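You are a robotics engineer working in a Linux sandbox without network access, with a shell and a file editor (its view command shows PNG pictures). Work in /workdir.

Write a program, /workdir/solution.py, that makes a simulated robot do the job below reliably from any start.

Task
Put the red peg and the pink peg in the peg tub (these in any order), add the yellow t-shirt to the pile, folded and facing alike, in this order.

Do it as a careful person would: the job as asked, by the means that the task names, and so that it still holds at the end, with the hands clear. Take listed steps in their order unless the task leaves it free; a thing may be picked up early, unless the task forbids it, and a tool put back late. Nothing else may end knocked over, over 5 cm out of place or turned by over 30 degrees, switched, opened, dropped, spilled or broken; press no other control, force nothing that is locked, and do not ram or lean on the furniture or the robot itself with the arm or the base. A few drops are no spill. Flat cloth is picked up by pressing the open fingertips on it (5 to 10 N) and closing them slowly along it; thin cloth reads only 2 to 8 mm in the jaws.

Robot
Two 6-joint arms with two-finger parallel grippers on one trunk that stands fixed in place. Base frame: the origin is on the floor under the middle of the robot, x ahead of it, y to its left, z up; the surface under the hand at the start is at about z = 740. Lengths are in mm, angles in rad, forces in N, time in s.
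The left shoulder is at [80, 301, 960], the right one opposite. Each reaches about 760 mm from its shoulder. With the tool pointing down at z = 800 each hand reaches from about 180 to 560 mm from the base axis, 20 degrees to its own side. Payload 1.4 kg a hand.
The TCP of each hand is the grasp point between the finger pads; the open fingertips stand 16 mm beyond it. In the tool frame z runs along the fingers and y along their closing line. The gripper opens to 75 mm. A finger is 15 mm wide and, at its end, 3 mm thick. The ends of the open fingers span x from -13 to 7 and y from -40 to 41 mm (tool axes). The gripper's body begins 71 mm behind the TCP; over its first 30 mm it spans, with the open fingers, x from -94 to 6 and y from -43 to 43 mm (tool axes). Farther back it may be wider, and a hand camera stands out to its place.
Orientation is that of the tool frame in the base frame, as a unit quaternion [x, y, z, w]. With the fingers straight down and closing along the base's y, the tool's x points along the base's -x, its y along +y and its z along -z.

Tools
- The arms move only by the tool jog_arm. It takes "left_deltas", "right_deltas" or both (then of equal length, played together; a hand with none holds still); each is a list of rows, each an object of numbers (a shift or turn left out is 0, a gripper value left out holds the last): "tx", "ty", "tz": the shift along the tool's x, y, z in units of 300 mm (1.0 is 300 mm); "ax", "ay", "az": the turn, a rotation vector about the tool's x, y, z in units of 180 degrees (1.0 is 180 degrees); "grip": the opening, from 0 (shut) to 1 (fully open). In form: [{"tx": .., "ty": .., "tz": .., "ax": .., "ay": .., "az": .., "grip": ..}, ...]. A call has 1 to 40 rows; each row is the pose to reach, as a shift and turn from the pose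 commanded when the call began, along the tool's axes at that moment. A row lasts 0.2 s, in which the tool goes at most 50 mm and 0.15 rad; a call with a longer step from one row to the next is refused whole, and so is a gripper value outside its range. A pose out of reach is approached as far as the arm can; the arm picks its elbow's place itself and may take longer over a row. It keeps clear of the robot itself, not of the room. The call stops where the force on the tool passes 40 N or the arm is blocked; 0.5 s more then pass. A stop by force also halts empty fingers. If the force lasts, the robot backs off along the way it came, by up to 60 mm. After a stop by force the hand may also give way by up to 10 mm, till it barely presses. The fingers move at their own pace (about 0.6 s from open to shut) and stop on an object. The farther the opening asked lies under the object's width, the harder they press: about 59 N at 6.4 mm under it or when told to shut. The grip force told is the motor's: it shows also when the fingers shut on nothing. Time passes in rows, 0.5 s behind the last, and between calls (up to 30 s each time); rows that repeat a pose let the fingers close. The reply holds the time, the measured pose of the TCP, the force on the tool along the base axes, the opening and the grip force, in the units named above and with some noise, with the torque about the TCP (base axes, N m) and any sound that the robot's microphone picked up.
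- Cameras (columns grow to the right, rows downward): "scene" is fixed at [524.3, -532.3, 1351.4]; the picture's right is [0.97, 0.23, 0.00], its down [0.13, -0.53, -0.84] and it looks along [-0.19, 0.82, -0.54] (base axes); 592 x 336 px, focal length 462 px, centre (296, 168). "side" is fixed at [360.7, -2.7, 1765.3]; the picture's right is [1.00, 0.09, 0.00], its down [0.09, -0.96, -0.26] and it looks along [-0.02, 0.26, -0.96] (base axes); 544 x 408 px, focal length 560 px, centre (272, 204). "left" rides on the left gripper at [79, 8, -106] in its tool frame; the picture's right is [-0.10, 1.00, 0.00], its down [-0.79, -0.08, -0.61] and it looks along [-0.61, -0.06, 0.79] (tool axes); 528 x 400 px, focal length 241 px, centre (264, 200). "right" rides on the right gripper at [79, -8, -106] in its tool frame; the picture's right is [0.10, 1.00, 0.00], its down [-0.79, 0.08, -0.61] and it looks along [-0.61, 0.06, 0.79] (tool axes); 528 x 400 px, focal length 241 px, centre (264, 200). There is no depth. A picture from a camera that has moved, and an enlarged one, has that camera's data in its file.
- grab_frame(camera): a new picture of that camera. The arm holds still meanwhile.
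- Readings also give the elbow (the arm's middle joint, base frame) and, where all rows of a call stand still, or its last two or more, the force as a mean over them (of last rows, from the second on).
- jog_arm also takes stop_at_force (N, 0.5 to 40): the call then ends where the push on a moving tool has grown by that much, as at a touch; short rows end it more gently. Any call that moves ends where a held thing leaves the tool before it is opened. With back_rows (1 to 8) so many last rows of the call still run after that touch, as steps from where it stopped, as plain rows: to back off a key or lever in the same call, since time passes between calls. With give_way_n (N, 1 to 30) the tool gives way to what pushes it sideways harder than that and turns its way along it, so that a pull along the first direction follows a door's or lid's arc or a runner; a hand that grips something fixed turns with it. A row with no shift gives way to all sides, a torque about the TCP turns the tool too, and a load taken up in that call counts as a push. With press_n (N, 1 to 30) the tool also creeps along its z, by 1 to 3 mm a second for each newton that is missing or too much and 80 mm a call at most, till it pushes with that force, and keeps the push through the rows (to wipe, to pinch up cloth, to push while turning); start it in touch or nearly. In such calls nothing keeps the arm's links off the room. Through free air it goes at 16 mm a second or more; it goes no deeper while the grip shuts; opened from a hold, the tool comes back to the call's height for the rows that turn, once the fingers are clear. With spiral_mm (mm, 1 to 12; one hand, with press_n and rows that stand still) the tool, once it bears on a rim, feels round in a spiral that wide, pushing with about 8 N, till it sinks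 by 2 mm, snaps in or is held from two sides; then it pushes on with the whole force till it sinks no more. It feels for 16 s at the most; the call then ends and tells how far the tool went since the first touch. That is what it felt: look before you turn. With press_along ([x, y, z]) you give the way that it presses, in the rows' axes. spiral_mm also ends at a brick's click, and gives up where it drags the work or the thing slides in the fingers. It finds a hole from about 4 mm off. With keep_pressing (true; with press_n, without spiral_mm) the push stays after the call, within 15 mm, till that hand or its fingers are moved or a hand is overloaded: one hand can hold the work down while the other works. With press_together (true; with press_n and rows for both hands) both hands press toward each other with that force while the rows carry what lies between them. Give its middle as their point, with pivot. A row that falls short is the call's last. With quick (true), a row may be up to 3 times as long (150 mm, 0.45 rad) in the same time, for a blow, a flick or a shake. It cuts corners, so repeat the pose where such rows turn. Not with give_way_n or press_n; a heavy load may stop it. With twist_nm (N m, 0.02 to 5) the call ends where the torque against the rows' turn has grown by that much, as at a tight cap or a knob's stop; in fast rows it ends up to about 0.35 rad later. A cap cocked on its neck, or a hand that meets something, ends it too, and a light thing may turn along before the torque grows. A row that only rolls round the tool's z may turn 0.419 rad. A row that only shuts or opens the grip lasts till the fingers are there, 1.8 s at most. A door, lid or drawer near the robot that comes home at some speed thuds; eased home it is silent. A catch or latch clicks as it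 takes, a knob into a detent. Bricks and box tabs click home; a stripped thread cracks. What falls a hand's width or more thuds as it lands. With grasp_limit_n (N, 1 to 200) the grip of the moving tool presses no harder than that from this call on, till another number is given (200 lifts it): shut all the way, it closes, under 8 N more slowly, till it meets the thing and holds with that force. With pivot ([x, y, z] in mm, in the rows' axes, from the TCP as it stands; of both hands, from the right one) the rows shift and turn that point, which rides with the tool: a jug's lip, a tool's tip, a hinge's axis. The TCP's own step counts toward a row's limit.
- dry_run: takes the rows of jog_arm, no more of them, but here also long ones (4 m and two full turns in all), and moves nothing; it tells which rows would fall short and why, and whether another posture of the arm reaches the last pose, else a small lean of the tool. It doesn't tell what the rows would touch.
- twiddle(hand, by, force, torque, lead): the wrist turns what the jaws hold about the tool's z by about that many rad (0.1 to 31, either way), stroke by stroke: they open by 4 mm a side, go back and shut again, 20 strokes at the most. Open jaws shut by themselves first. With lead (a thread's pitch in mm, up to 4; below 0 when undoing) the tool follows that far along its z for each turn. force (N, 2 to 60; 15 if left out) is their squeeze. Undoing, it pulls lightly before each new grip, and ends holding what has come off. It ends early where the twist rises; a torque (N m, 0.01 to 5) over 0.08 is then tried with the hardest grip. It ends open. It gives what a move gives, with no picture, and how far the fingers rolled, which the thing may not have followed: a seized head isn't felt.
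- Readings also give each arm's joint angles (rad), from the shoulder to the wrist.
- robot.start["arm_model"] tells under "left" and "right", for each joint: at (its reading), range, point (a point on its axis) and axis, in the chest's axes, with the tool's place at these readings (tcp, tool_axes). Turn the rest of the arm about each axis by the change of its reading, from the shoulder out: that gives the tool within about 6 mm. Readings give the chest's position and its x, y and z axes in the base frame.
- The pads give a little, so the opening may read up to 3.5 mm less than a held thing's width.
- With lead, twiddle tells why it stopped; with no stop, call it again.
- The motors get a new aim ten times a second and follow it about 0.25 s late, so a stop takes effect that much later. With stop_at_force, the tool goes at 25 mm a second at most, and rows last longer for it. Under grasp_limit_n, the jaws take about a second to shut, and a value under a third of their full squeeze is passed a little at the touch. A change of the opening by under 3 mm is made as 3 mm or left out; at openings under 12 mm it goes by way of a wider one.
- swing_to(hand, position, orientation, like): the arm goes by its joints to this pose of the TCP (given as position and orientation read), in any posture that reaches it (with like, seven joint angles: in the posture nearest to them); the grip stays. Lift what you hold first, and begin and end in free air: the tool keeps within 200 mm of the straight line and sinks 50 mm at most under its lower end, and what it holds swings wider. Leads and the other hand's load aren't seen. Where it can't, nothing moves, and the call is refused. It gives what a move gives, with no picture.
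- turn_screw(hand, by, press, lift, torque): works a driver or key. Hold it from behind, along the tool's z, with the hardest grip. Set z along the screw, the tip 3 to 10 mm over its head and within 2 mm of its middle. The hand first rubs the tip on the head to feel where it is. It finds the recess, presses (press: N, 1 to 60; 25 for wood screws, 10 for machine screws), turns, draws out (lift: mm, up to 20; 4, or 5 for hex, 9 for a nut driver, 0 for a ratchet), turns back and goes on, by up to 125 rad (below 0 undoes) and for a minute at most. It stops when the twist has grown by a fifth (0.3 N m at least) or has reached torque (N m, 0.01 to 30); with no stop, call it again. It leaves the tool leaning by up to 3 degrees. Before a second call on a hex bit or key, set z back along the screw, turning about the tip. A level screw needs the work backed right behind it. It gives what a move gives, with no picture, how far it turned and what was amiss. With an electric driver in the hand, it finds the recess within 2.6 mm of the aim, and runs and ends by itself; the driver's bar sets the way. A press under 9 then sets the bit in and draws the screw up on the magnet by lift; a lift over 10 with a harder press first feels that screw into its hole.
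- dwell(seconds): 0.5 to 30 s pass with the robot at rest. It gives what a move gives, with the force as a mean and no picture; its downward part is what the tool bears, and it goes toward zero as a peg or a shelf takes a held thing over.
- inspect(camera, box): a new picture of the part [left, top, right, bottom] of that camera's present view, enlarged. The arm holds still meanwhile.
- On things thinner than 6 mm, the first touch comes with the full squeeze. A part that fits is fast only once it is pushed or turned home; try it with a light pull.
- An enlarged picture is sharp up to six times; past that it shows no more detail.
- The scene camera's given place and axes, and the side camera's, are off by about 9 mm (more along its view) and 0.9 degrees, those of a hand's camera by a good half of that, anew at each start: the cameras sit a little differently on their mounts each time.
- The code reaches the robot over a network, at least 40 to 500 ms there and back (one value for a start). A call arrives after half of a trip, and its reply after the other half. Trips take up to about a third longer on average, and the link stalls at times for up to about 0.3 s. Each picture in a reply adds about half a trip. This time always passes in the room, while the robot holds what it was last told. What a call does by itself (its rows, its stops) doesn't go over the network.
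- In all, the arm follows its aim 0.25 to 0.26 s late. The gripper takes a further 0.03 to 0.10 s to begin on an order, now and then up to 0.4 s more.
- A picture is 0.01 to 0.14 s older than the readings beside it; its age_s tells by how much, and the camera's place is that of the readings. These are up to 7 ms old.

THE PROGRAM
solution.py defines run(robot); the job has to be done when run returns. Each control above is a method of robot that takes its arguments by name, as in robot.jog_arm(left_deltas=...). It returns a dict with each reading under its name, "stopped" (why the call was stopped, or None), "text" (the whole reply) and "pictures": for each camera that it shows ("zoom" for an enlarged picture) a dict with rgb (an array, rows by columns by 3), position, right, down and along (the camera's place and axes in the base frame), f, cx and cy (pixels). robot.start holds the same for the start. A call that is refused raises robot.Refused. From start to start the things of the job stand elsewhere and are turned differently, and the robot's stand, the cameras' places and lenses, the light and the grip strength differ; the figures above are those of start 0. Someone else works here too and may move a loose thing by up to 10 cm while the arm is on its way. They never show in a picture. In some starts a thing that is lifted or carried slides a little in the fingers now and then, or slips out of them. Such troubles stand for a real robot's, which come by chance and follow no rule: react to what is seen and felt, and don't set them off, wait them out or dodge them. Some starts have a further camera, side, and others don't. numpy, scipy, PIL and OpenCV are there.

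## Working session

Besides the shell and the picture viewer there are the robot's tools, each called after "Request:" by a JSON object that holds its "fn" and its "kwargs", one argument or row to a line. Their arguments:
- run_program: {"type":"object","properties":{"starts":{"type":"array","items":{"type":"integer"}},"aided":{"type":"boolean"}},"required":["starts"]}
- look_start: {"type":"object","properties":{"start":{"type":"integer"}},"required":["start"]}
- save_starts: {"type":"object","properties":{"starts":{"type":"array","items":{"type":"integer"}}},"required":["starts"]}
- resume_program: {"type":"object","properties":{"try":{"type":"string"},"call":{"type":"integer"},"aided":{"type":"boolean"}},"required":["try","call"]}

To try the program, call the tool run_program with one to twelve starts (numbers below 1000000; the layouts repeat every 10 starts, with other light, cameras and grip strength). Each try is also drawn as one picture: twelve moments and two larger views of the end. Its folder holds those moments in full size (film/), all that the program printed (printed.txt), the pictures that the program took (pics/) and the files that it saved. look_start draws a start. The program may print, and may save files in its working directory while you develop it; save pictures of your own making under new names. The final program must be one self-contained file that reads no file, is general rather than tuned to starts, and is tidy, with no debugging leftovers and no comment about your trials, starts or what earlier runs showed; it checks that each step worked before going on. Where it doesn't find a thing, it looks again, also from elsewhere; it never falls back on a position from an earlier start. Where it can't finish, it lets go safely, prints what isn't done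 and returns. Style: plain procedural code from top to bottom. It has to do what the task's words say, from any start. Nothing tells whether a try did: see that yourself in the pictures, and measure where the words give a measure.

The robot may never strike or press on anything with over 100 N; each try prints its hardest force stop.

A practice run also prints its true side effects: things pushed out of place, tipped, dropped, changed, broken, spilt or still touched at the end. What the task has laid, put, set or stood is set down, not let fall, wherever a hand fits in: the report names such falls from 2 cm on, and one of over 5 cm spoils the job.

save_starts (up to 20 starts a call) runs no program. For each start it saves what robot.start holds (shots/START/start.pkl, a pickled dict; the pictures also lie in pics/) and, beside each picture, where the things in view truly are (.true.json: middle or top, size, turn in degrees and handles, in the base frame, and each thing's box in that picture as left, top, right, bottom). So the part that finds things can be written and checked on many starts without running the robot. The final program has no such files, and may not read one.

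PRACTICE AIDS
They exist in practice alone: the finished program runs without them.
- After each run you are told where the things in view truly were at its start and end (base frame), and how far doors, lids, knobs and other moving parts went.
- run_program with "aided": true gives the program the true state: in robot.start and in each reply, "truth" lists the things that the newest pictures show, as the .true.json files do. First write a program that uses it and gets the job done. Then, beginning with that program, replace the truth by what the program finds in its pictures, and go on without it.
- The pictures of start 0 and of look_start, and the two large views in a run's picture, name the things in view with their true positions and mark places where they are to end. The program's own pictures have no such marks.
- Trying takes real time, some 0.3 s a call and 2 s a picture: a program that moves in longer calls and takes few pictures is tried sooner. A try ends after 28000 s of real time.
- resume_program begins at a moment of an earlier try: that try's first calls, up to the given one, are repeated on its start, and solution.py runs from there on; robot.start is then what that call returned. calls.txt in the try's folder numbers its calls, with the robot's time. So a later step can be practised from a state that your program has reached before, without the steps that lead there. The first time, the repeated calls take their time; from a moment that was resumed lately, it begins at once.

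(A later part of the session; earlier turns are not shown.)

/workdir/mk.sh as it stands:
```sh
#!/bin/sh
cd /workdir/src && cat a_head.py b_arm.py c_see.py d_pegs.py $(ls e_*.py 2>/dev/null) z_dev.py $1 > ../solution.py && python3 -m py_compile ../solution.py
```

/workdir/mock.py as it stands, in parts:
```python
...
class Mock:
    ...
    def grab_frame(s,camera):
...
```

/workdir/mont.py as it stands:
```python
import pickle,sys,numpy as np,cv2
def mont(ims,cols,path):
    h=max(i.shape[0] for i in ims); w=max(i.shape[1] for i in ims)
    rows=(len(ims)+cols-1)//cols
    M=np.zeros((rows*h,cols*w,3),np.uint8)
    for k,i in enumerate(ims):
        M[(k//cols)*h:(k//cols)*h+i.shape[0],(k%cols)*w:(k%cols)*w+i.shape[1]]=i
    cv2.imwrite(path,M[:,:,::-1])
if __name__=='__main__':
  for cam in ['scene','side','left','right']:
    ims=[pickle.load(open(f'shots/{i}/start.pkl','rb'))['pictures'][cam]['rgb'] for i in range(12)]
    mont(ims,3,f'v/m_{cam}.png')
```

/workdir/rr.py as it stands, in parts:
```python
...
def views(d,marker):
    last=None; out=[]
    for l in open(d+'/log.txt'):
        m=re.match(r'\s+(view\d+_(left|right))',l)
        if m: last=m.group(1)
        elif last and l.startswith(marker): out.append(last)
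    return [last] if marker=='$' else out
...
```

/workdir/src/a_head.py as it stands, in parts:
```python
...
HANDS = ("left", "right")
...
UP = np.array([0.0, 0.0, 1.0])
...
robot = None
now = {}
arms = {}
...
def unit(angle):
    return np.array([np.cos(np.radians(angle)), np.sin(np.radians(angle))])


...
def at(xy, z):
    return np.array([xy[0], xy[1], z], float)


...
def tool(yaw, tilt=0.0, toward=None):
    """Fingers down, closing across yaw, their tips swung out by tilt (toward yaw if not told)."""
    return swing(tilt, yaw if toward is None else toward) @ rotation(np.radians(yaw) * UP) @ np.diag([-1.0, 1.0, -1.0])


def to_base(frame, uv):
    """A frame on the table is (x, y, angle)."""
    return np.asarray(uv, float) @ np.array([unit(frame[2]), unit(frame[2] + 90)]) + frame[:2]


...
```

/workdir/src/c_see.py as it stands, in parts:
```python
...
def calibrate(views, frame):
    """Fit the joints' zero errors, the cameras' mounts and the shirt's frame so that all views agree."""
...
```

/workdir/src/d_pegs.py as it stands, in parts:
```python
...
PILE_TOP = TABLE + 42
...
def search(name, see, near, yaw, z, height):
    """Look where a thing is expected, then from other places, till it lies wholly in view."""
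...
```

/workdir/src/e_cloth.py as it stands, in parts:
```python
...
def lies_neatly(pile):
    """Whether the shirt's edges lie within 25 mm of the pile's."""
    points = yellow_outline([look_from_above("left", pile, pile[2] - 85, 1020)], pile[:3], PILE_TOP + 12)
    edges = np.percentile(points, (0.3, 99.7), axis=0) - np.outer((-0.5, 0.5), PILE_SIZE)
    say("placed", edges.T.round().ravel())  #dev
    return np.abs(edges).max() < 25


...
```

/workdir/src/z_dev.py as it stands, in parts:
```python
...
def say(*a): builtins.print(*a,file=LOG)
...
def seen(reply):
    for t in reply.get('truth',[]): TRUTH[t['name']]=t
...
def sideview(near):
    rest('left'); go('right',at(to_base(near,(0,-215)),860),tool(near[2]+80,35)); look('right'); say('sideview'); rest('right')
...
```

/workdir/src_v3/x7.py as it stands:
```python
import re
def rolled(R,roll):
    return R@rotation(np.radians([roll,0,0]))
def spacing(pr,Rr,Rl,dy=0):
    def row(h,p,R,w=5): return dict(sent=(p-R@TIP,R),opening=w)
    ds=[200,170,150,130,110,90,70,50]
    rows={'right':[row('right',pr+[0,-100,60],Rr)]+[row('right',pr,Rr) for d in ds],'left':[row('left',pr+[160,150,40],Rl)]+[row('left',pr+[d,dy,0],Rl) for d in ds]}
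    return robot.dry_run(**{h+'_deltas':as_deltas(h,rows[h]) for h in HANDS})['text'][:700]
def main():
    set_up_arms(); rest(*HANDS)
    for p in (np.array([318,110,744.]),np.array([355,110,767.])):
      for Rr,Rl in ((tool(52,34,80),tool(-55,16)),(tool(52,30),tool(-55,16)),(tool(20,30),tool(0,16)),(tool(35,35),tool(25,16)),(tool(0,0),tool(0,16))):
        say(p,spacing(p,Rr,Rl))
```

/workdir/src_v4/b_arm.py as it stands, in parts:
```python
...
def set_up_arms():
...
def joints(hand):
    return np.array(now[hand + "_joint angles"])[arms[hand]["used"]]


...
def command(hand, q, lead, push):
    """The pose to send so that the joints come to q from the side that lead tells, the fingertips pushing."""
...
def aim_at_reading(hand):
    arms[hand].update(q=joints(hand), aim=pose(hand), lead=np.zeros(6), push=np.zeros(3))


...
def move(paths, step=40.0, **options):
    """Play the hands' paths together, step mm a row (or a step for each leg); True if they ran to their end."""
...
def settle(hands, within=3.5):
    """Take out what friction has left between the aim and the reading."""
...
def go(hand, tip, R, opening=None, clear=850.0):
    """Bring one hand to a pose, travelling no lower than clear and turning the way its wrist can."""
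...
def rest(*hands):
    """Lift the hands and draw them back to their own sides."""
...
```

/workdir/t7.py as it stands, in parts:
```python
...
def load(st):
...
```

View /workdir/runs/027_start43/film.png

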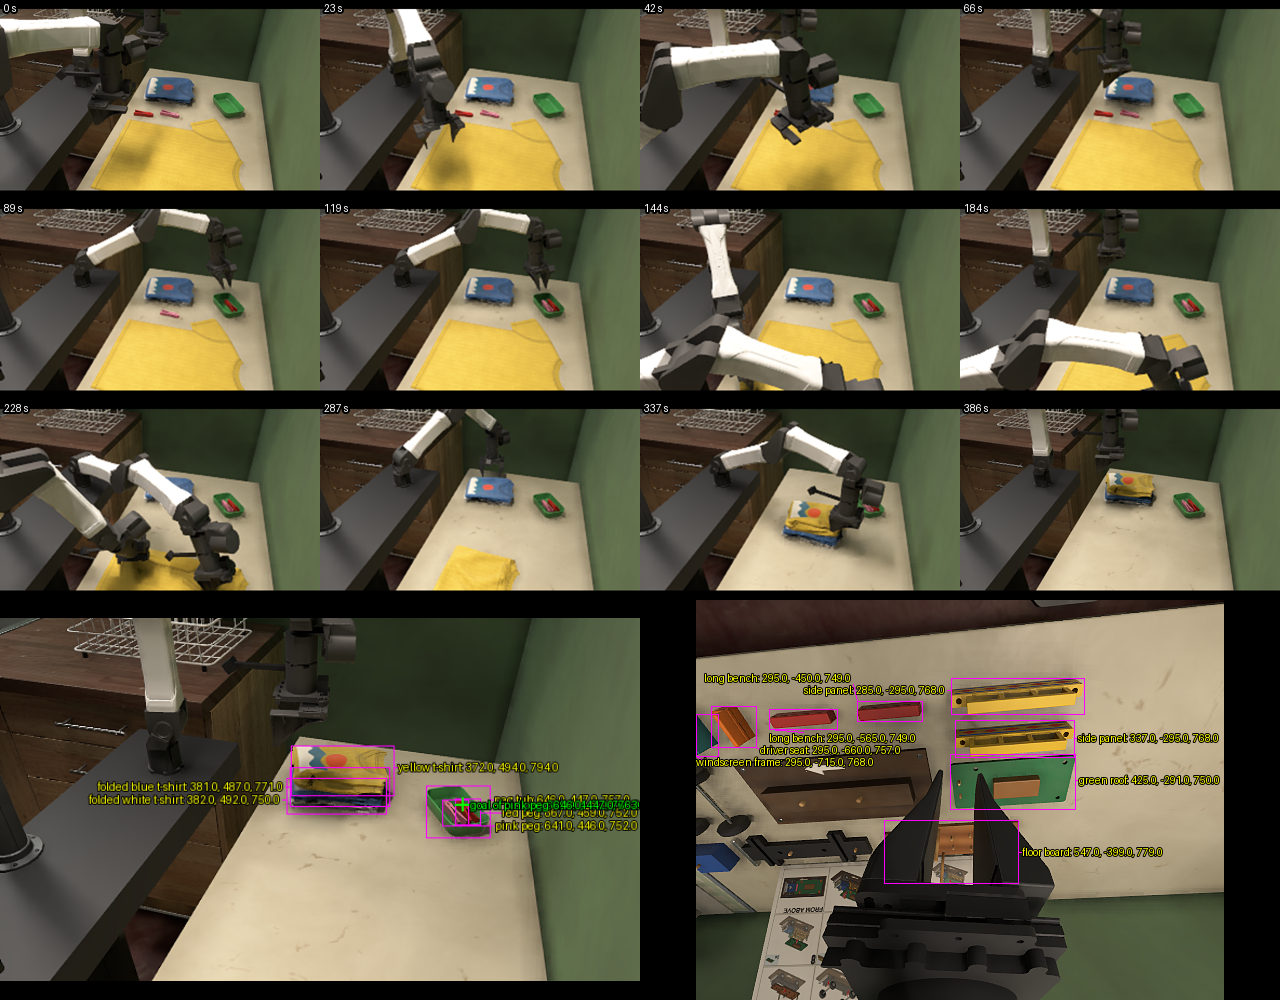

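```bash
cd /workdir && cat > sz.py <<'EOF'
import glob,pickle,cv2,sys,numpy as np,re
from rr import views
from mont import mont
ims=[]
for d in sorted(sum((glob.glob(f'/workdir/runs/{r}*') for r in sys.argv[1].split(',')),[])):
  for m in sys.argv[2:]:
    for n in views(d,m)[-1:]:
        v=pickle.load(open(f'{d}/{n}.pkl','rb')); im=v['rgb'][::-1,::-1][160:280,140:360].copy(); im=np.clip(im*(210/np.percentile(im.max(2),92)),0,255).astype('u1')
        im=cv2.resize(im,None,fx=2.6,fy=2.6,interpolation=cv2.INTER_CUBIC)
        t=re.findall(r"'top_z': ([\d.]+)",open(d+'/log.txt').read())
        cv2.putText(im,d[-7:]+' '+(t[-1] if t else ''),(4,14),0,.5,(255,255,255)); ims.append(im)
mont(ims,3,'/workdir/v/p.png')
EOF
python3 sz.py 027 sideview; grep -h "top_z" runs/027*/log.txt | grep -o "'top_z': [0-9.]*"
```

```text
'top_z': 832.0
'top_z': 822.0
'top_z': 831.0
'top_z': 826.0
'top_z': 830.0
'top_z': 835.0
'top_z': 826.0
'top_z': 822.0
'top_z': 828.0
'top_z': 830.0
```

View /workdir/v/p.png

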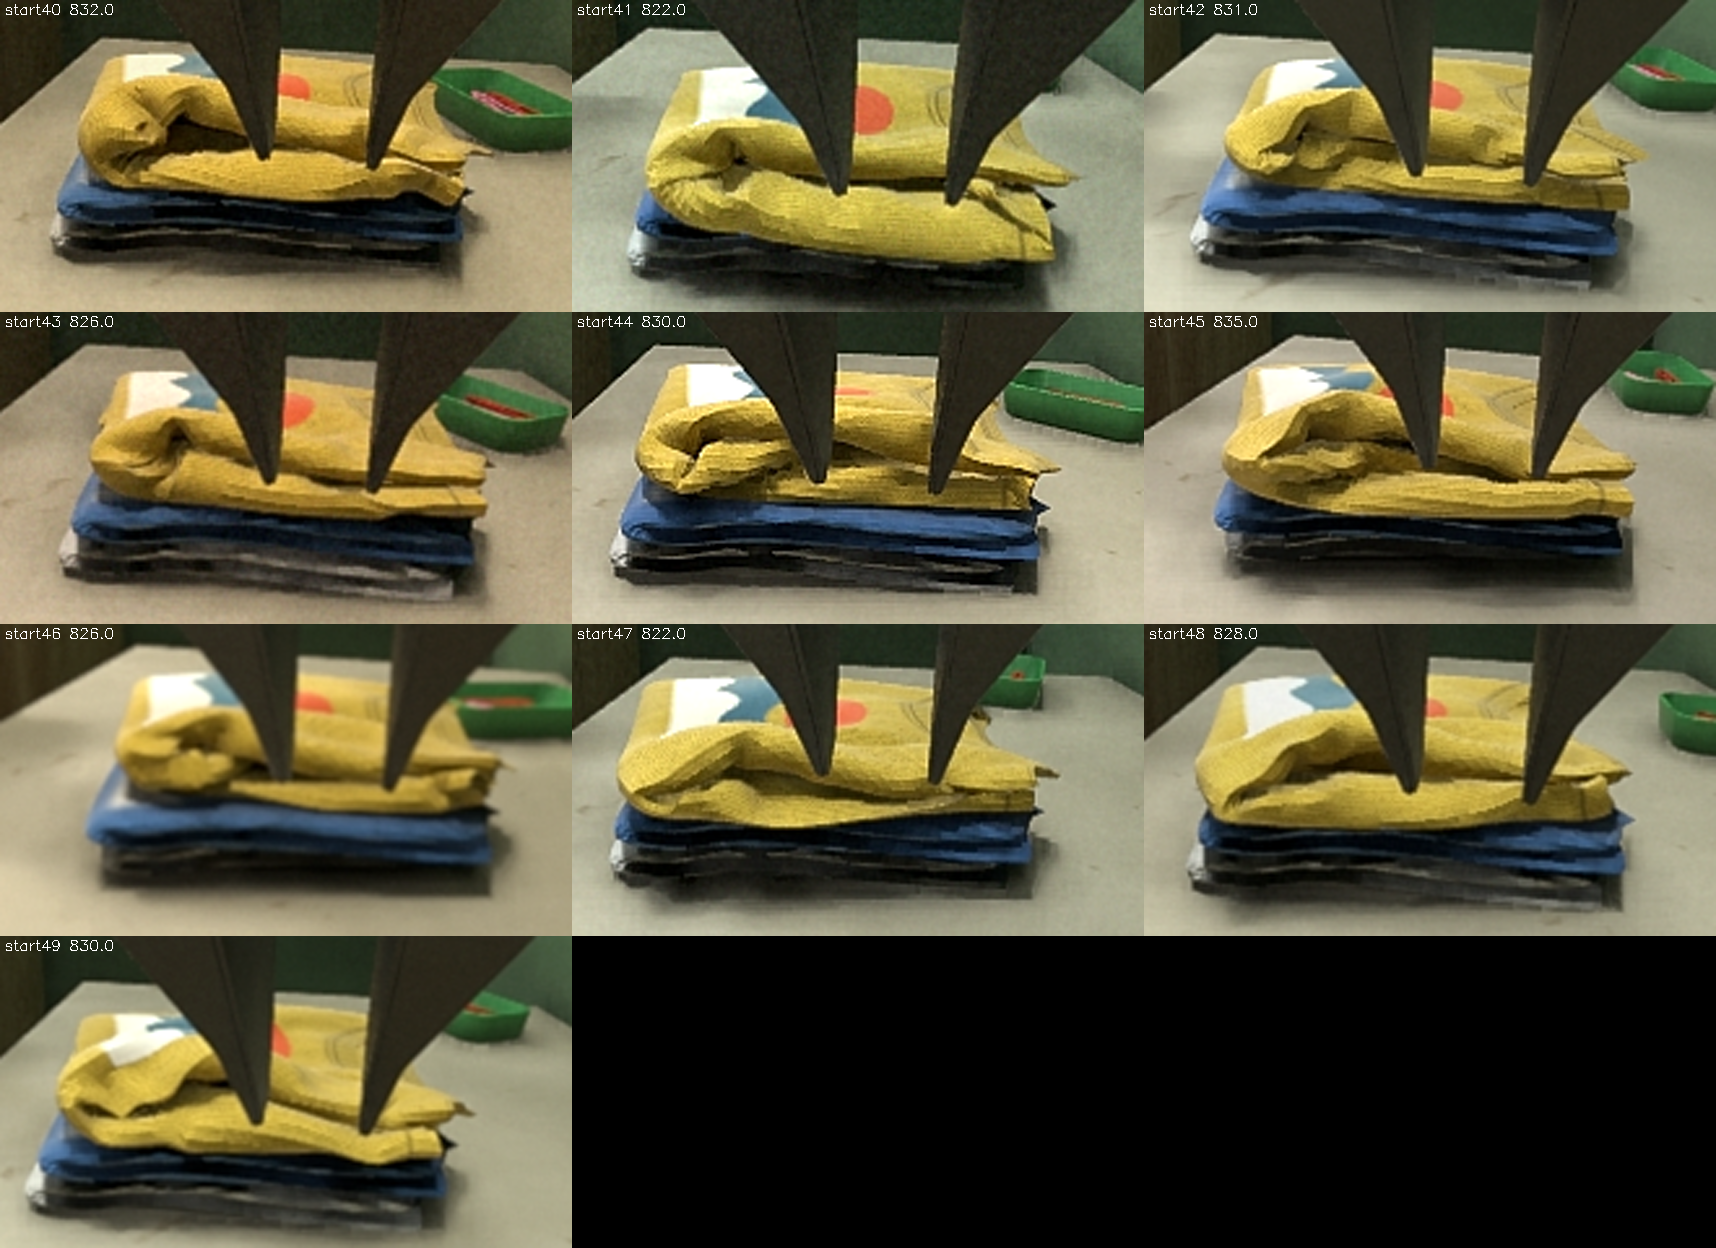

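```bash
cd /workdir && cat src/x7.py src/x5.py | head -70; grep -n "" runs/027_start40/calls.txt | tail -32 | cut -c1-150; tail -n 60 runs/027_start40/log.txt | cut -c1-200; grep calibration runs/027_start4[05]/log.txt
```

```text
def state(run):
    global arms,whites
    frame,view,near,pile,a,w=pickle.load(open(f'/workdir/runs/{run}/state.pkl','rb'))
    arms.update(a); whites.update(w); now.update(robot.dwell(seconds=.5))
    for h in HANDS:
        aim_at_reading(h); arms[h]['sent']=command(h,joints(h),np.zeros(6),np.zeros(3))
    return frame,view,near,pile
def main():
    say(robot.start['time'])
    if robot.start['time']<330:
        say(robot.start['text'])
        for c in ('scene','side','left','right'):
            try: r=robot.grab_frame(camera=c)
            except Exception as e: say(e)
        return
    frame,view,near,pile=state('024_start15')
    def tell():
        seen(robot.grab_frame(camera='scene')); say('   tip',pose('left')[0].round(),'yaw',round(heading(-pose('left')[1][:2,0]),1),[(TRUTH[k]['centre'],TRUTH[k]['yaw']) for k in('folded blue t-shirt','folded white t-shirt') if k in TRUTH])
    def pusher(frame,gap,z):
        tip=at(to_base(frame,(0,-(96+gap))),z); return tip,tool(frame[2]-90,-11),None
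    say(near,pile); low=TABLE+13
    go('left',*pusher(near,32,845)[:2],75.0,clear=870); tell()
    move({'left':[pusher(near,32,TABLE+30),pusher(near,26,low),pusher(near,0,low)]},step=[20,8,6]); tell(); look('left')
    for part in np.linspace(0,1,7)[1:]:
        f=near[:3]+(pile[:3]-near[:3])*[part,part,min(1,1.4*part)]
        move({'left':[pusher(f,-1,low)]},step=12); tell(); look('left')
def prepare(frame):
    frame=fit_shirt([look_at_shirt(frame,(225,-60))],frame)[0]; rest('left')
    goal=np.array([255,max(15,frame[1]-122),0])
    fold_right_sleeve(frame,goal)
    views=[look_at_shirt(goal,(225,150)),look_at_shirt(goal,(225,0))]
    frame,share=fit_shirt(views,goal,lambda p:p[:,1]>-40); shirt_truth(); say('goal',goal,'frame',frame.round(1),share)
    rest('left')
    frame=fold_left_side(frame)
    points=yellow_outline([look_at_shirt(frame,(225,-20))],frame,CLOTH+4); shirt_truth(); say('strip',border(points,1,1,10,420)[::20,1].round()); rest('left')
    frame=fold_in_half(frame,points); rest(*HANDS)
    return frame
def fetch(frame,pile):
    corner,length=measure_bundle(look_at_shirt(frame,(115,0)),frame); shirt_truth()
    work=np.r_[to_base(corner,(114,V['gap']+95)),corner[2]]
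    push_pile(pile,work)
    near=see_pile(look_from_above('left',work,work[2]-85,1010),work); say('work',work.round(1),near.round(1))
    view=look_at_shirt(frame,(115,0))
    rest('left')
    return view,near
def finish(frame,view,near,pile):
    corner,length=measure_bundle(view,frame)
    lay_on_pile(corner,length,near); rest('left')
    say('pile',near.round()); look_from_above('left',near,near[2]-85,1020); say('placed'); rest('left'); devlook('scene'); say(TRUTH.get('yellow t-shirt'))
    p=at(to_base(near,(0,-215)),860); go('right',p,tool(near[2]+80,35)); look('right'); say('sideview'); rest('right')
    push_pile(near,pile)
    say('pile',pile.round()); look_from_above('left',pile,10,1010); rest('left'); say('final'); devlook('scene'); say(TRUTH.get('yellow t-shirt'))
def main():
    set_up_arms()
    n=start_number()
    V.update([dict(),dict(end_tilt=50,far_tilt=35,lay_comb=26)][n//10%2]); say(n,V)
    frame=find_shirt_and_calibrate()
    pile=find_pile(np.array(SEARCH_PLACES[2],float))[1]; say('home',pile.round())
    say('left',put_pegs_in_tub(pile))
    rest('left')
    frame=prepare(frame)
    view,near=fetch(frame,pile)
    pickle.dump((frame,view,near,pile,arms,whites),open('state.pkl','wb')); robot.dwell(seconds=0.5); say('STATE',now['time'])
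    finish(frame,view,near,pile)
161:161 309.4 s jog_arm
162:162 310.6 s dwell
163:163 310.7 s grab_frame
164:164 314.6 s jog_arm
165:165 317.9 s jog_arm
166:166 319.6 s jog_arm
167:167 321.8 s jog_arm
168:168 323.8 s jog_arm
169:169 330.0 s jog_arm
170:170 334.8 s jog_arm
171:171 343.1 s jog_arm
172:172 346.1 s jog_arm
173:173 348.4 s jog_arm
174:174 352.4 s jog_arm
175:175 355.3 s jog_arm
176:176 358.8 s jog_arm
177:177 359.9 s dwell
178:178 360.1 s grab_frame
179:179 364.2 s jog_arm
180:180 367.9 s jog_arm
181:181 369.0 s dwell
182:182 369.1 s grab_frame
183:183 373.1 s jog_arm
184:184 377.2 s jog_arm
185:185 379.9 s jog_arm
186:186 386.2 s jog_arm
187:187 388.5 s jog_arm
188:188 392.2 s jog_arm
189:189 393.3 s dwell
190:190 393.4 s grab_frame
191:191 395.3 s jog_arm
192:192 395.4 s grab_frame
  pinch:881 t=253.6 r=944 |l [274  85 743] e[ 3 -3  2] F[-7  4  8] w3.2 |r [ 284 -102  742] e[1 2 2] F[-8 -3  9] w2.0 
holds [3.2, 2.0]
holds {'left': array([19.76329459, 70.80662213]), 'right': array([  26.45836165, -123.31390342])} shift -3.0
  carry:897 t=256.9 r=981 |l [ 284   85 1003] e[ 6 -3  1] F[-6  2 -6] w3.2 |r [ 289 -104 1002] e[6 2 0] F[-7 -2 -5] w2.0 
  view036_left
  view037_right
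  carry:897 t=264.5 r=1057 |l [488  87 757] e[-2 -2  0] F[-8  4  4] w3.2 |r [ 491 -104  754] e[-4  1 -3] F[-9 -3  2] w2.0 
  fold_in_half:1077 t=271.9 r=1117 |l [457 132 852] e[ 2 -2  5] F[ 7 -3  0] w24.4 |r [ 465 -151  852] e[ 3 -1  5] F[7 3 1] w24.0 
  rest:367 t=275.9 r=1122 |l [269 359 932] e[-1 -1  2] F[-2 -1 -4] w24.4 |r [ 270 -359  931] e[0 1 1] F[ 0  2 -4] w24.0 
  go:351 t=279.6 r=1126 |l [371  91 998] e[-1 -2 -2] F[-8  6 -6] w75.2 
  view038_left
bundle [311.7 111.8  -2.6] length 222.0 edge [92. 92. 90. 88. 86. 86. 84. 84. 82.] [234. 268.]
  go:351 t=284.8 r=1134 |l [ 294  424 1009] e[-2  0 -1] F[-7 -4 -7] w75.2 
  view039_left
home [375. 448.   1. 219. 183.]
  go:351 t=289.6 r=1139 |l [370 576 850] e[-2 -1  0] F[0 1 3] w75.2 
  push_pile:1132 t=292.2 r=1142 |l [371 579 743] e[-2  2  3] F[0 1 9] w75.2 
  push_pile:1135 t=298.6 r=1156 |l [427 340 759] e[6 7 5] F[-8  0  3] w75.2 
  push_pile:1137 t=300.6 r=1159 |l [427 360 867] e[ 5 -1  2] F[-1  0 -3] w75.2 
  go:351 t=306.1 r=1166 |l [ 384  285 1012] e[-2  1  2] F[8 1 5] w75.2 
  view040_left
moved [416.6 239.7  -2.6] [419. 244.   0. 219. 183.]
pile [419. 244.   0. 219. 183.]
  go:351 t=309.4 r=1172 |l [371  88 998] e[-1 -4 -2] F[-8  6 -5] w75.2 
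  view041_left
bundle [314.7 112.2  -2.3] length 221.0 edge [94. 92. 90. 90. 88. 86. 86. 86. 84.] [234. 268.]
  rest:367 t=314.6 r=1179 |l [271 361 930] e[1 1 0] F[ 1 -1  4] w75.2 
  pinch:876 t=317.9 r=1183 |r [327 101 823] e[-3 -1 -4] F[-4 -9  0] w42.8 |l [501  91 825] e[-2 -3 -2] F[-13   6  -3] w43.2 
  press_down:848 t=319.6 r=1193 |r [329 101 758] e[-1 -1 -2] F[2 0 4] w42.8 |l [504  96 758] e[ 1  3 -2] F[2 0 2] w43.2 
  press_down:850 t=321.8 r=1224 |r [332 104 745] e[1 2 3] F[-1 -1 11] w42.8 |l [506  96 745] e[3 2 3] F[-2  1 10] w42.8 
  pinch:881 t=323.8 r=1256 |r [349  90 748] e[3 3 4] F[1 7 2] w3.6 |l [494  75 748] e[2 0 5] F[13 -2  4] w6.4 
holds [6.4, 3.6]
holds {'right': array([ 33.27646152, -22.02000558]), 'left': array([180.57616811, -27.6894543 ])}
  carry:897 t=330.0 r=1348 |r [350 356 946] e[  2  -2 -12] F[1 0 4] w3.6 |l [492 357 949] e[-3 -1 -4] F[0 0 4] w6.4 
  carry:897 t=334.8 r=1417 |r [351 180 803] e[3 2 3] F[1 2 5] w3.2 |l [493 183 802] e[-2 -1  2] F[-1  1  4] w6.4 
  lay_on_pile:1182 t=343.1 r=1537 |r [354  53 878] e[6 9 8] F[ 1  0 -4] w22.4 
  rest:367 t=346.1 r=1581 |r [ 271 -358  929] e[ 1  2 -1] F[-6  3 -4] w22.4 
  lay_on_pile:1180 t=348.4 r=1613 |l [493 176 799] e[-2 -7 -1] F[-13   9   1] w6.0 
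  lay_on_pile:1182 t=352.4 r=1652 |l [498  49 873] e[3 0 3] F[-7  7 -1] w22.0 
  rest:367 t=355.3 r=1654 |l [272 362 931] e[2 2 1] F[7 2 1] w22.0 
  go:351 t=358.8 r=1658 |l [ 371  294 1018] e[-2 -1 -2] F[-7  2 -6] w75.2 
  view042_left
placed [ 8. -1. -4. -4.]
  rest:367 t=364.2 r=1665 |l [271 361 930] e[1 1 0] F[7 2 2] w75.2 
  go:351 t=367.9 r=1670 |r [420  27 857] e[ 1 -2 -3] F[-8 -7 -1] w22.4 
  view043_right
sideview
  rest:367 t=373.1 r=1677 |r [ 271 -359  930] e[1 0 0] F[-7  2 -4] w22.4 
  go:351 t=377.2 r=1681 |l [418 113 849] e[-1 -2 -1] F[ 1 -1  3] w75.2 
  push_pile:1132 t=379.9 r=1685 |l [419 112 744] e[ 0 -4  4] F[ 2 -1  8] w75.2 
  push_pile:1135 t=386.2 r=1739 |l [376 350 753] e[-1 -5 -1] F[ 7 -2 -3] w75.2 
  push_pile:1137 t=388.5 r=1743 |l [379 327 868] e[1 0 3] F[-2 -2 -4] w75.2 
  go:351 t=392.2 r=1746 |l [ 296  424 1011] e[0 0 1] F[ 1 -1 -6] w75.2 
  view044_left
moved [375.  448.3   1.2 219.3 183.2] [376.8 452.2   0.5 230.9 195.1]
final
  rest:367 t=395.3 r=1749 |l [266 359 932] e[-4 -1  2] F[0 2 3] w75.2 |r [ 270 -360  932] e[0 0 2] F[-5  1 -2] w22.4 
Done.
   truth [[471, 484, 783], [478, 423, 788], [406, 502, 803], [389, 535, 800]] [483.0, 477.0, 786.0] 832.0
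{'name': 'yellow t-shirt', 'centre': [372.0, 453.0, 795.0], 'corners': [[293.0, 367.0, 801.0], [467.0, 358.0, 796.0], [469.0, 555.0, 794.0], [259.0, 515.0, 801.0]], 'top_z': 832.0, 'own_corners': [[47
runs/027_start40/log.txt:calibration [1.1 0.8 1.  1.3 0.9 0.6 1.5 0.7 1.2 1.2 2.1 0.2] [251.6  49.4  -1. ] [ 0.9 -1.1  1.  -1.3  0.1 -2.4] [-1.1 -0.3  0.3  1.6 -0.8  1.6]
runs/027_start45/log.txt:calibration [0.9 1.1 1.3 1.  1.2 0.6 1.6 0.7 1.3 1.3 1.5 0.4] [248.6 102.4   0.1] [-0.1 -1.3  1.4  0.5  0.3  1. ] [ 0.1 -0.4  0.5  0.3 -1.4  0.2]
```

```bash
cd /workdir && cat > src/x9.py <<'EOF'
import glob
def state(run):
    set_up_arms()
    d=f'/workdir/runs/{run}'; import re
    log=open(d+'/log.txt').read()
    vs=[pickle.load(open(f,'rb')) for f in sorted(glob.glob(d+'/view*.pkl'))]
    vs=[dict(v,**v['raw']) for v in vs]; k=len(re.findall(r'view\d+_',log[:log.index('calibration')]))
    frame=np.array([float(a) for a in re.search(r'^calibration \[.*?\] \[(.*?)\]',log,re.M).group(1).split()])
    calibrate({'left':vs[k-10:k-5],'right':vs[k-5:k]},frame)
    for h in HANDS:
        aim_at_reading(h); arms[h]['sent']=command(h,joints(h),np.zeros(6),np.zeros(3)); arms[h]['opening']=float(np.clip(now[h+'_grip_width'],0,75))
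    return np.array([float(a) for a in re.search(r'^pile \[(.*?)\]',log,re.M).group(1).split()])
def tell(pile,name,side=True):
    rest(*HANDS); seen(robot.grab_frame(camera='scene')); t=TRUTH['yellow t-shirt']; say('TELL',name,t['top_z'],t['centre'],t['corners'],t['neck'])
    if side: sideview(pile)
def pat(hand,pile,u,v,R,push=8,z=12,hold=5,opening=40.0):
    p=at(to_base(pile,(u,v)),PILE_TOP+z)
    go(hand,at(p,860),R,opening)
    move({hand:[(p+UP*10,R,None),(p,R,None,-UP*push)]+[(p,R,None,-UP*push)]*hold},step=(12,5))
    return p
def main():
    pile=state('027_start40')
    tell(pile,'start',False)
    R=tool(pile[2]+80,50)
    p=pat('right',pile,-72,-45,R); move({'right':[(p+UP*70,R,None)]},step=15); tell(pile,'pat')
    p=pat('right',pile,-30,-45,R); move({'right':[(p+UP*70,R,None)]},step=15); tell(pile,'pat2')
    p=pat('right',pile,-80,-45,R,push=2,z=16,hold=0); q=p+at(unit(pile[2])*150,0); move({'right':[(q,R,None,-UP*2),(q+UP*60,R,None)]},step=15); tell(pile,'stroke')
    lies_neatly(pile)
EOF
./mk.sh x9.py
```

```text
(no output)
```

Request:
{"fn": "resume_program", "kwargs": {
  "try": "027_start40",
  "call": 183,
  "aided": true
}}

```text
start 40: the program ran to its end; ended at 450 s after 35 calls; force stops 0; side effects: tee pile was pushed out of place; picture: runs/028_start40/film.png
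truly, at the start (base frame, mm): red peg middle [286.0, 262.0, 748.0], turned -32.0 degrees; peg tub middle [622.0, 402.0, 757.0], turned -75.0 degrees; pink peg middle [454.0, 266.0, 748.0], turned -16.0 degrees; yellow t-shirt middle [491.0, 50.0, 742.0], its own corners (two of the hem, then the upper outer ends) [[259.0, -117.0, 742.0], [260.0, 216.0, 742.0], [606.0, 302.0, 743.0], [606.0, -203.0, 743.0]], the middle of its top edge [694.0, 50.0, 742.0], 100% lying open; folded blue t-shirt middle [376.0, 452.0, 771.0], turned -88.0 degrees; folded white t-shirt middle [374.0, 456.0, 750.0], turned -91.0 degrees; side panel middle [285.0, -345.0, 768.0], turned -90.0 degrees; side panel middle [337.0, -345.0, 768.0], turned -90.0 degrees; green roof middle [425.0, -341.0, 750.0], turned -90.0 degrees
truly, at the end (base frame, mm): red peg middle [639.0, 405.0, 752.0], turned 107.0 degrees; peg tub middle [622.0, 402.0, 757.0], turned -75.0 degrees; pink peg middle [621.0, 403.0, 752.0], turned 101.0 degrees; yellow t-shirt middle [478.0, 261.0, 791.0], its own corners (two of the hem, then the upper outer ends) [[526.0, 280.0, 783.0], [558.0, 271.0, 741.0], [482.0, 316.0, 798.0], [445.0, 333.0, 794.0]], the middle of its top edge [540.0, 342.0, 760.0], 25% lying open; side panel middle [285.0, -345.0, 768.0], turned -90.0 degrees; side panel middle [337.0, -345.0, 768.0], turned -90.0 degrees; long bench middle [295.0, -500.0, 749.0], turned -90.0 degrees; green roof middle [425.0, -341.0, 750.0], turned -90.0 degrees; folded blue t-shirt middle [423.0, 250.0, 771.0], turned -89.0 degrees; folded white t-shirt middle [423.0, 258.0, 750.0], turned -89.0 degrees; long bench middle [295.0, -615.0, 749.0], turned -90.0 degrees; floor board middle [548.0, -445.0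, 779.0], turned -90.0 degrees; driver seat middle [295.0, -710.0, 757.0], turned -90.0 degrees; windscreen frame middle [295.0, -765.0, 768.0], turned -90.0 degrees
```

```bash
cd /workdir; cut -c1-220 runs/028_start40/log.txt | grep -v "rest:"; cat > sa.py <<'EOF'
import glob,pickle,cv2,sys,numpy as np,re
from rr import views
from mont import mont
ims=[]
for d in sorted(sum((glob.glob(f'/workdir/runs/{r}*') for r in sys.argv[1].split(',')),[])):
    t=re.findall(r"TELL (\S+) ([\d.]+)",open(d+'/log.txt').read()); vs=views(d,'sideview'); t=t[len(t)-len(vs):]
    for n,tt in zip(vs,t):
        v=pickle.load(open(f'{d}/{n}.pkl','rb')); im=v['rgb'][::-1,::-1][160:280,140:360].copy(); im=np.clip(im*(210/np.percentile(im.max(2),92)),0,255).astype('u1')
        im=cv2.resize(im,None,fx=2.4,fy=2.4,interpolation=cv2.INTER_CUBIC)
        cv2.putText(im,d[-11:]+' '+' '.join(tt),(4,14),0,.5,(255,255,255)); ims.append(im)
mont(ims,3,'/workdir/v/p.png')
EOF
python3 sa.py 028
```

```text
calibration [1.1 0.8 1.1 1.2 1.  0.6 1.5 0.7 1.2 1.2 2.1 0.2] [251.6  49.4  -1. ] [ 0.9 -1.2  1.1 -1.3  0.1 -2.4] [-1.1 -0.3  0.3  1.6 -0.8  1.6]
TELL start 832.0 [418.0, 250.0, 795.0] [[335.0, 168.0, 801.0], [507.0, 150.0, 796.0], [521.0, 346.0, 795.0], [309.0, 318.0, 802.0]] [530.0, 267.0, 786.0]
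  go:351 t=378.9 r=1141 |r [352 191 845] e[  5  -8 -15] F[-6 -9  1] w40.4 
  pat:1308 t=382.0 r=1160 |r [351 195 790] e[ 4 -4 -4] F[-2 -4 11] w40.4 
  main:1314 t=383.9 r=1173 |r [356 196 860] e[ 9 -3 -4] F[ 0  0 -5] w39.6 
TELL pat 821.0 [418.0, 250.0, 795.0] [[330.0, 168.0, 795.0], [507.0, 149.0, 794.0], [521.0, 346.0, 796.0], [309.0, 318.0, 802.0]] [530.0, 267.0, 786.0]
  go:351 t=392.9 r=1183 |r [423  20 849] e[  4  -9 -11] F[-9 -5  1] w39.6 
  view001_right
sideview
  go:351 t=402.0 r=1190 |r [394 189 843] e[  5 -10 -17] F[-8 -9  0] w39.6 
  pat:1308 t=405.1 r=1208 |r [392 194 790] e[ 3 -5 -4] F[ 0 -2 10] w39.2 
  main:1315 t=406.9 r=1223 |r [397 196 860] e[ 8 -3 -4] F[-1  0 -4] w39.6 
TELL pat2 821.0 [418.0, 250.0, 794.0] [[330.0, 169.0, 796.0], [508.0, 149.0, 794.0], [521.0, 346.0, 796.0], [309.0, 318.0, 801.0]] [530.0, 267.0, 786.0]
  go:351 t=416.0 r=1234 |r [422  20 848] e[  3  -9 -12] F[-8 -7 -1] w39.6 
  view002_right
sideview
  go:351 t=425.1 r=1242 |r [344 190 844] e[  5  -9 -16] F[-6 -9  2] w39.6 
  pat:1308 t=427.1 r=1251 |r [342 194 793] e[ 3 -5 -5] F[-1 -2  7] w39.6 
  main:1316 t=430.8 r=1285 |r [495 195 852] e[ 6 -4 -6] F[-3 -1 -4] w39.6 
TELL stroke 828.0 [478.0, 261.0, 791.0] [[488.0, 162.0, 809.0], [604.0, 266.0, 742.0], [536.0, 374.0, 766.0], [323.0, 264.0, 796.0]] [540.0, 342.0, 760.0]
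  go:351 t=439.8 r=1295 |r [422  21 848] e[  3  -8 -12] F[-8 -6 -1] w39.6 
  view003_right
sideview
  go:351 t=448.7 r=1305 |l [ 372  295 1021] e[-2  1  1] F[-8  2 -6] w75.2 
  view004_left
placed [24. 34. -1. 23.]
```

View /workdir/v/p.png

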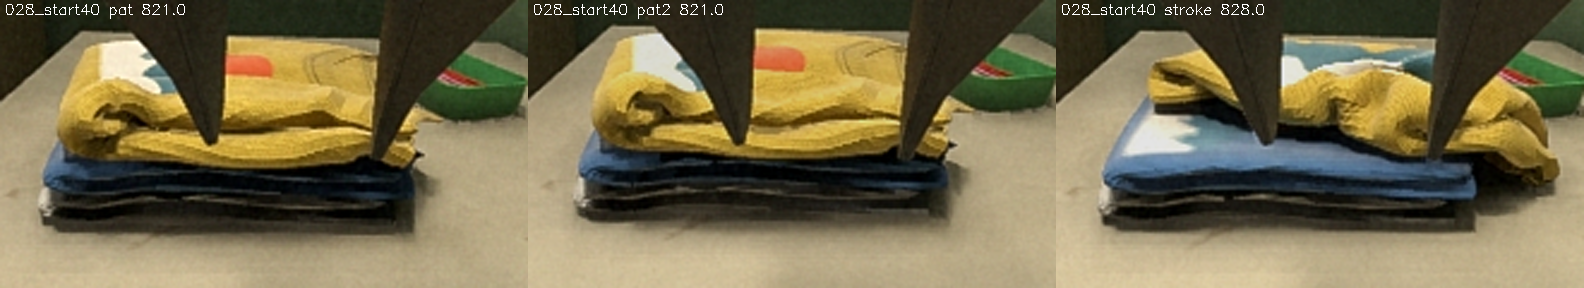

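```bash
cd /workdir && python3 - <<'EOF'
s=open('src/x9.py').read()
s=s[:s.index('def main():')]+'''
def pats(hand,pile,places,R,push=8,opening=40.0,hold=2):
    go(hand,at(to_base(pile,places[0]),860),R,opening)
    for uv in places:
        p=at(to_base(pile,uv),PILE_TOP+10)
        move({hand:[(p+UP*50,R,None),(p+UP*10,R,None),(p,R,None,-UP*push)]+[(p,R,None,-UP*push)]*hold+[(p+UP*50,R,None)]},step=[40,14,6]+[6]*hold+[20])
        seen(robot.grab_frame(camera='scene')); say('  ',uv,TRUTH['yellow t-shirt']['top_z'])
def main():
    pile=state('027_start40')
    R=tool(pile[2]+80,50)
    pats('right',pile,[(-70,-55),(-78,-72),(20,-60),(60,-60)],R,opening=36.0); tell(pile,'edge')
    pats('right',pile,[(-75,-20),(-75,25),(-75,65),(0,65),(60,65)],R,opening=36.0); tell(pile,'rest')
    pats('right',pile,[(-78,-72),(-78,-55)],R,push=25,opening=20.0,hold=10); tell(pile,'hard')
    lies_neatly(pile)
'''
open('src/x9.py','w').write(s)
EOF
./mk.sh x9.py
```

```text
(no output)
```

Request:
{"fn": "resume_program", "kwargs": {
  "try": "027_start40",
  "call": 183,
  "aided": true
}}

```text
start 40: the program ran to its end; ended at 479 s after 49 calls; force stops 0; side effects: tee pile was pushed out of place; picture: runs/029_start40/film.png
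truly, at the start (base frame, mm): red peg middle [286.0, 262.0, 748.0], turned -32.0 degrees; peg tub middle [622.0, 402.0, 757.0], turned -75.0 degrees; pink peg middle [454.0, 266.0, 748.0], turned -16.0 degrees; yellow t-shirt middle [491.0, 50.0, 742.0], its own corners (two of the hem, then the upper outer ends) [[259.0, -117.0, 742.0], [260.0, 216.0, 742.0], [606.0, 302.0, 743.0], [606.0, -203.0, 743.0]], the middle of its top edge [694.0, 50.0, 742.0], 100% lying open; folded blue t-shirt middle [376.0, 452.0, 771.0], turned -88.0 degrees; folded white t-shirt middle [374.0, 456.0, 750.0], turned -91.0 degrees; side panel middle [285.0, -345.0, 768.0], turned -90.0 degrees; side panel middle [337.0, -345.0, 768.0], turned -90.0 degrees; green roof middle [425.0, -341.0, 750.0], turned -90.0 degrees
truly, at the end (base frame, mm): red peg middle [639.0, 405.0, 752.0], turned 107.0 degrees; peg tub middle [622.0, 402.0, 757.0], turned -75.0 degrees; pink peg middle [621.0, 403.0, 752.0], turned 101.0 degrees; yellow t-shirt middle [420.0, 260.0, 793.0], its own corners (two of the hem, then the upper outer ends) [[521.0, 284.0, 783.0], [523.0, 223.0, 788.0], [458.0, 306.0, 800.0], [442.0, 342.0, 795.0]], the middle of its top edge [533.0, 282.0, 784.0], 27% lying open; side panel middle [285.0, -345.0, 768.0], turned -90.0 degrees; side panel middle [337.0, -345.0, 768.0], turned -90.0 degrees; long bench middle [295.0, -500.0, 749.0], turned -90.0 degrees; green roof middle [425.0, -341.0, 750.0], turned -90.0 degrees; folded blue t-shirt middle [424.0, 251.0, 771.0], turned -89.0 degrees; folded white t-shirt middle [424.0, 258.0, 750.0], turned -89.0 degrees; long bench middle [295.0, -615.0, 749.0], turned -90.0 degrees; floor board middle [548.0, -445.0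, 779.0], turned -90.0 degrees; driver seat middle [295.0, -710.0, 757.0], turned -90.0 degrees; windscreen frame middle [295.0, -765.0, 768.0], turned -90.0 degrees
```

```bash
cd /workdir; cut -c1-220 runs/029_start40/log.txt | grep -v "rest:"; python3 sa.py 029; cp v/p.png v/p1.png; cp runs/027_start40/log.txt /tmp/l; grep "^pile" /tmp/l >> runs/029_start40/log.txt; python3 rr.py 2 0.7 -170,170,-170,170,795 027_start40,029 placed
```

```text
calibration [1.1 0.8 1.1 1.2 1.  0.6 1.5 0.7 1.2 1.2 2.1 0.2] [251.6  49.4  -1. ] [ 0.9 -1.2  1.1 -1.3  0.1 -2.4] [-1.1 -0.3  0.3  1.6 -0.8  1.6]
  go:351 t=377.4 r=8 |r [355 180 845] e[  6  -9 -15] F[-6 -8  2] w36.4 
  pats:1315 t=380.5 r=31 |r [356 187 841] e[ 7 -2 -1] F[ 0 -1 -5] w36.4 
   (-70, -55) 820.0
  pats:1315 t=384.0 r=50 |r [351 172 845] e[10  0  3] F[-1  1 -4] w36.4 
   (-78, -72) 823.0
  pats:1315 t=387.8 r=76 |r [448 176 837] e[ 9 -8 -5] F[-1 -1 -4] w36.4 
   (20, -60) 823.0
  pats:1315 t=391.3 r=100 |r [489 176 835] e[10 -8 -7] F[-1  0 -4] w36.4 
   (60, -60) 823.0
TELL edge 823.0 [418.0, 250.0, 794.0] [[335.0, 162.0, 802.0], [509.0, 148.0, 794.0], [521.0, 347.0, 796.0], [309.0, 319.0, 801.0]] [530.0, 268.0, 785.0]
  go:351 t=400.6 r=115 |r [423  21 848] e[  4  -8 -12] F[-9 -6  0] w36.4 
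  view001_right
sideview
  go:351 t=409.7 r=130 |r [350 215 845] e[  6  -9 -15] F[ -5 -10   0] w36.4 
  pats:1315 t=412.9 r=164 |r [353 222 841] e[ 9 -2 -1] F[ 1  2 -4] w36.4 
   (-75, -20) 823.0
  pats:1315 t=416.4 r=201 |r [352 265 838] e[ 8 -4 -4] F[ 0 -1 -4] w36.4 
   (-75, 25) 823.0
  pats:1315 t=419.9 r=242 |r [351 305 834] e[ 7 -4 -8] F[ 0 -2 -4] w36.4 
   (-75, 65) 823.0
  pats:1315 t=424.2 r=291 |r [434 299 834] e[ 15 -10  -8] F[11 16 -1] w36.4 
   (0, 65) 825.0
  pats:1315 t=429.7 r=344 |r [491 298 837] e[ 12 -11  -5] F[ 0 -1 -4] w36.4 
   (60, 65) 825.0
TELL rest 825.0 [419.0, 254.0, 793.0] [[336.0, 171.0, 808.0], [511.0, 150.0, 793.0], [519.0, 353.0, 788.0], [312.0, 322.0, 801.0]] [531.0, 277.0, 784.0]
  go:351 t=439.5 r=364 |r [423  20 848] e[  4  -9 -12] F[-8 -7 -1] w36.4 
  view002_right
sideview
  go:351 t=449.0 r=381 |r [346 165 847] e[  5  -7 -13] F[-5 -8  1] w20.4 
  pats:1315 t=454.1 r=426 |r [349 173 848] e[8 1 6] F[ 1  0 -2] w20.4 
   (-78, -72) 824.0
  pats:1315 t=459.6 r=478 |r [347 186 841] e[ 6 -3 -1] F[ 1  0 -4] w19.6 
   (-78, -55) 814.0
TELL hard 814.0 [420.0, 260.0, 793.0] [[339.0, 171.0, 802.0], [511.0, 155.0, 793.0], [522.0, 358.0, 789.0], [314.0, 329.0, 801.0]] [533.0, 282.0, 784.0]
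  go:351 t=468.9 r=495 |r [423  19 848] e[  4 -10 -12] F[-9 -7 -1] w19.6 
  view003_right
sideview
  go:351 t=477.7 r=509 |l [ 372  296 1021] e[-2  1  1] F[-8  2 -6] w75.2 
  view004_left
placed [12. -1.  6.  8.]
2
```

View /workdir/v/p1.png

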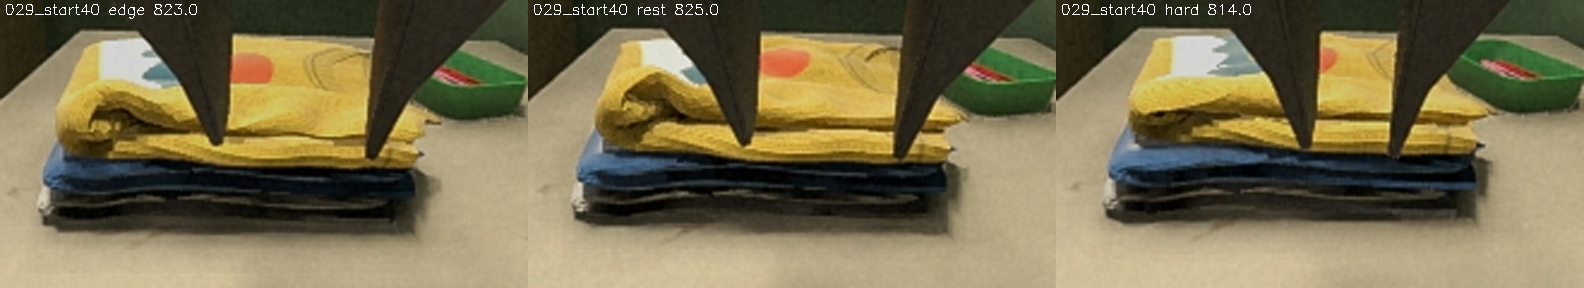

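View /workdir/v/p.png

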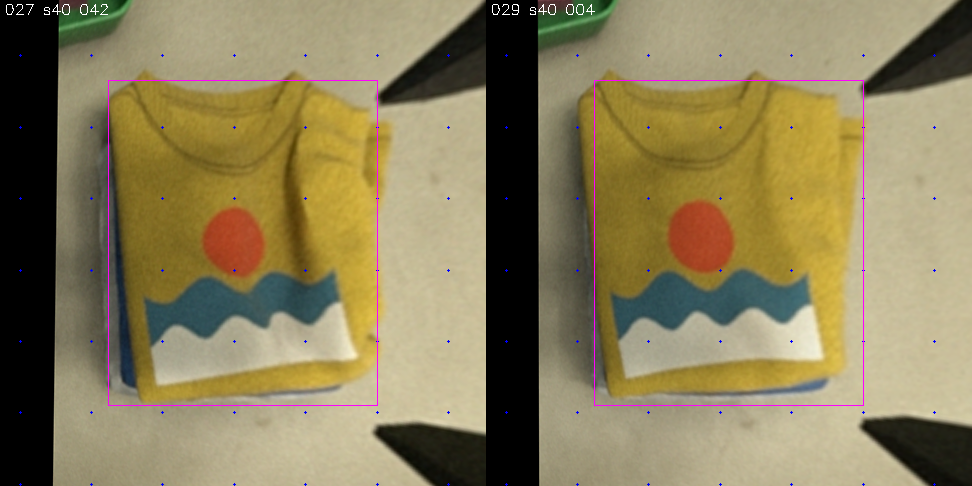

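```bash
cd /workdir && python3 - <<'EOF'
s=open('src/x9.py').read()
s=s[:s.index('def pats(')]+'''
def pats(hand,pile,places,R,push=8,opening=40.0,hold=2):
    go(hand,at(to_base(pile,places[0]),860),R,opening)
    for uv in places:
        p=at(to_base(pile,uv),PILE_TOP+8)
        move({hand:[(p+UP*62,R,None),(p+UP*42,R,None)]},step=(40,10)); settle([hand])
        move({hand:[(p+UP*8,R,None),(p,R,None,-UP*push)]+[(p,R,None,-UP*push)]*hold},step=[12,4]+[6]*hold)
        move({hand:[(p+UP*55,R,None)]},step=20)
        seen(robot.grab_frame(camera='scene')); say('  ',uv,TRUTH['yellow t-shirt']['top_z'],TRUTH['yellow t-shirt']['centre'])
def main():
    pile=state('027_start40')
    R=tool(pile[2]-4,64,pile[2]+80)
    pats('right',pile,[(-88,-38),(-45,-38),(30,-38)],R,opening=0.0,push=12); tell(pile,'iron')
    lies_neatly(pile)
'''
open('src/x9.py','w').write(s)
EOF
./mk.sh x9.py
```

```text
(no output)
```

Request:
{"fn": "resume_program", "kwargs": {
  "try": "027_start40",
  "call": 183,
  "aided": true
}}

```text
start 40: the program ran to its end; ended at 418 s after 29 calls; force stops 0; side effects: tee pile was pushed out of place; picture: runs/030_start40/film.png
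truly, at the start (base frame, mm): red peg middle [286.0, 262.0, 748.0], turned -32.0 degrees; peg tub middle [622.0, 402.0, 757.0], turned -75.0 degrees; pink peg middle [454.0, 266.0, 748.0], turned -16.0 degrees; yellow t-shirt middle [491.0, 50.0, 742.0], its own corners (two of the hem, then the upper outer ends) [[259.0, -117.0, 742.0], [260.0, 216.0, 742.0], [606.0, 302.0, 743.0], [606.0, -203.0, 743.0]], the middle of its top edge [694.0, 50.0, 742.0], 100% lying open; folded blue t-shirt middle [376.0, 452.0, 771.0], turned -88.0 degrees; folded white t-shirt middle [374.0, 456.0, 750.0], turned -91.0 degrees; side panel middle [285.0, -345.0, 768.0], turned -90.0 degrees; side panel middle [337.0, -345.0, 768.0], turned -90.0 degrees; green roof middle [425.0, -341.0, 750.0], turned -90.0 degrees
truly, at the end (base frame, mm): red peg middle [639.0, 405.0, 752.0], turned 107.0 degrees; peg tub middle [622.0, 402.0, 757.0], turned -75.0 degrees; pink peg middle [621.0, 403.0, 752.0], turned 101.0 degrees; yellow t-shirt middle [417.0, 249.0, 794.0], its own corners (two of the hem, then the upper outer ends) [[518.0, 275.0, 783.0], [520.0, 213.0, 789.0], [454.0, 296.0, 803.0], [440.0, 330.0, 801.0]], the middle of its top edge [530.0, 266.0, 787.0], 27% lying open; side panel middle [285.0, -345.0, 768.0], turned -90.0 degrees; side panel middle [337.0, -345.0, 768.0], turned -90.0 degrees; long bench middle [295.0, -500.0, 749.0], turned -90.0 degrees; green roof middle [425.0, -341.0, 750.0], turned -90.0 degrees; folded blue t-shirt middle [423.0, 250.0, 771.0], turned -89.0 degrees; folded white t-shirt middle [423.0, 258.0, 750.0], turned -89.0 degrees; long bench middle [295.0, -615.0, 749.0], turned -90.0 degrees; floor board middle [548.0, -445.0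, 779.0], turned -90.0 degrees; driver seat middle [295.0, -710.0, 757.0], turned -90.0 degrees; windscreen frame middle [295.0, -765.0, 768.0], turned -90.0 degrees
```

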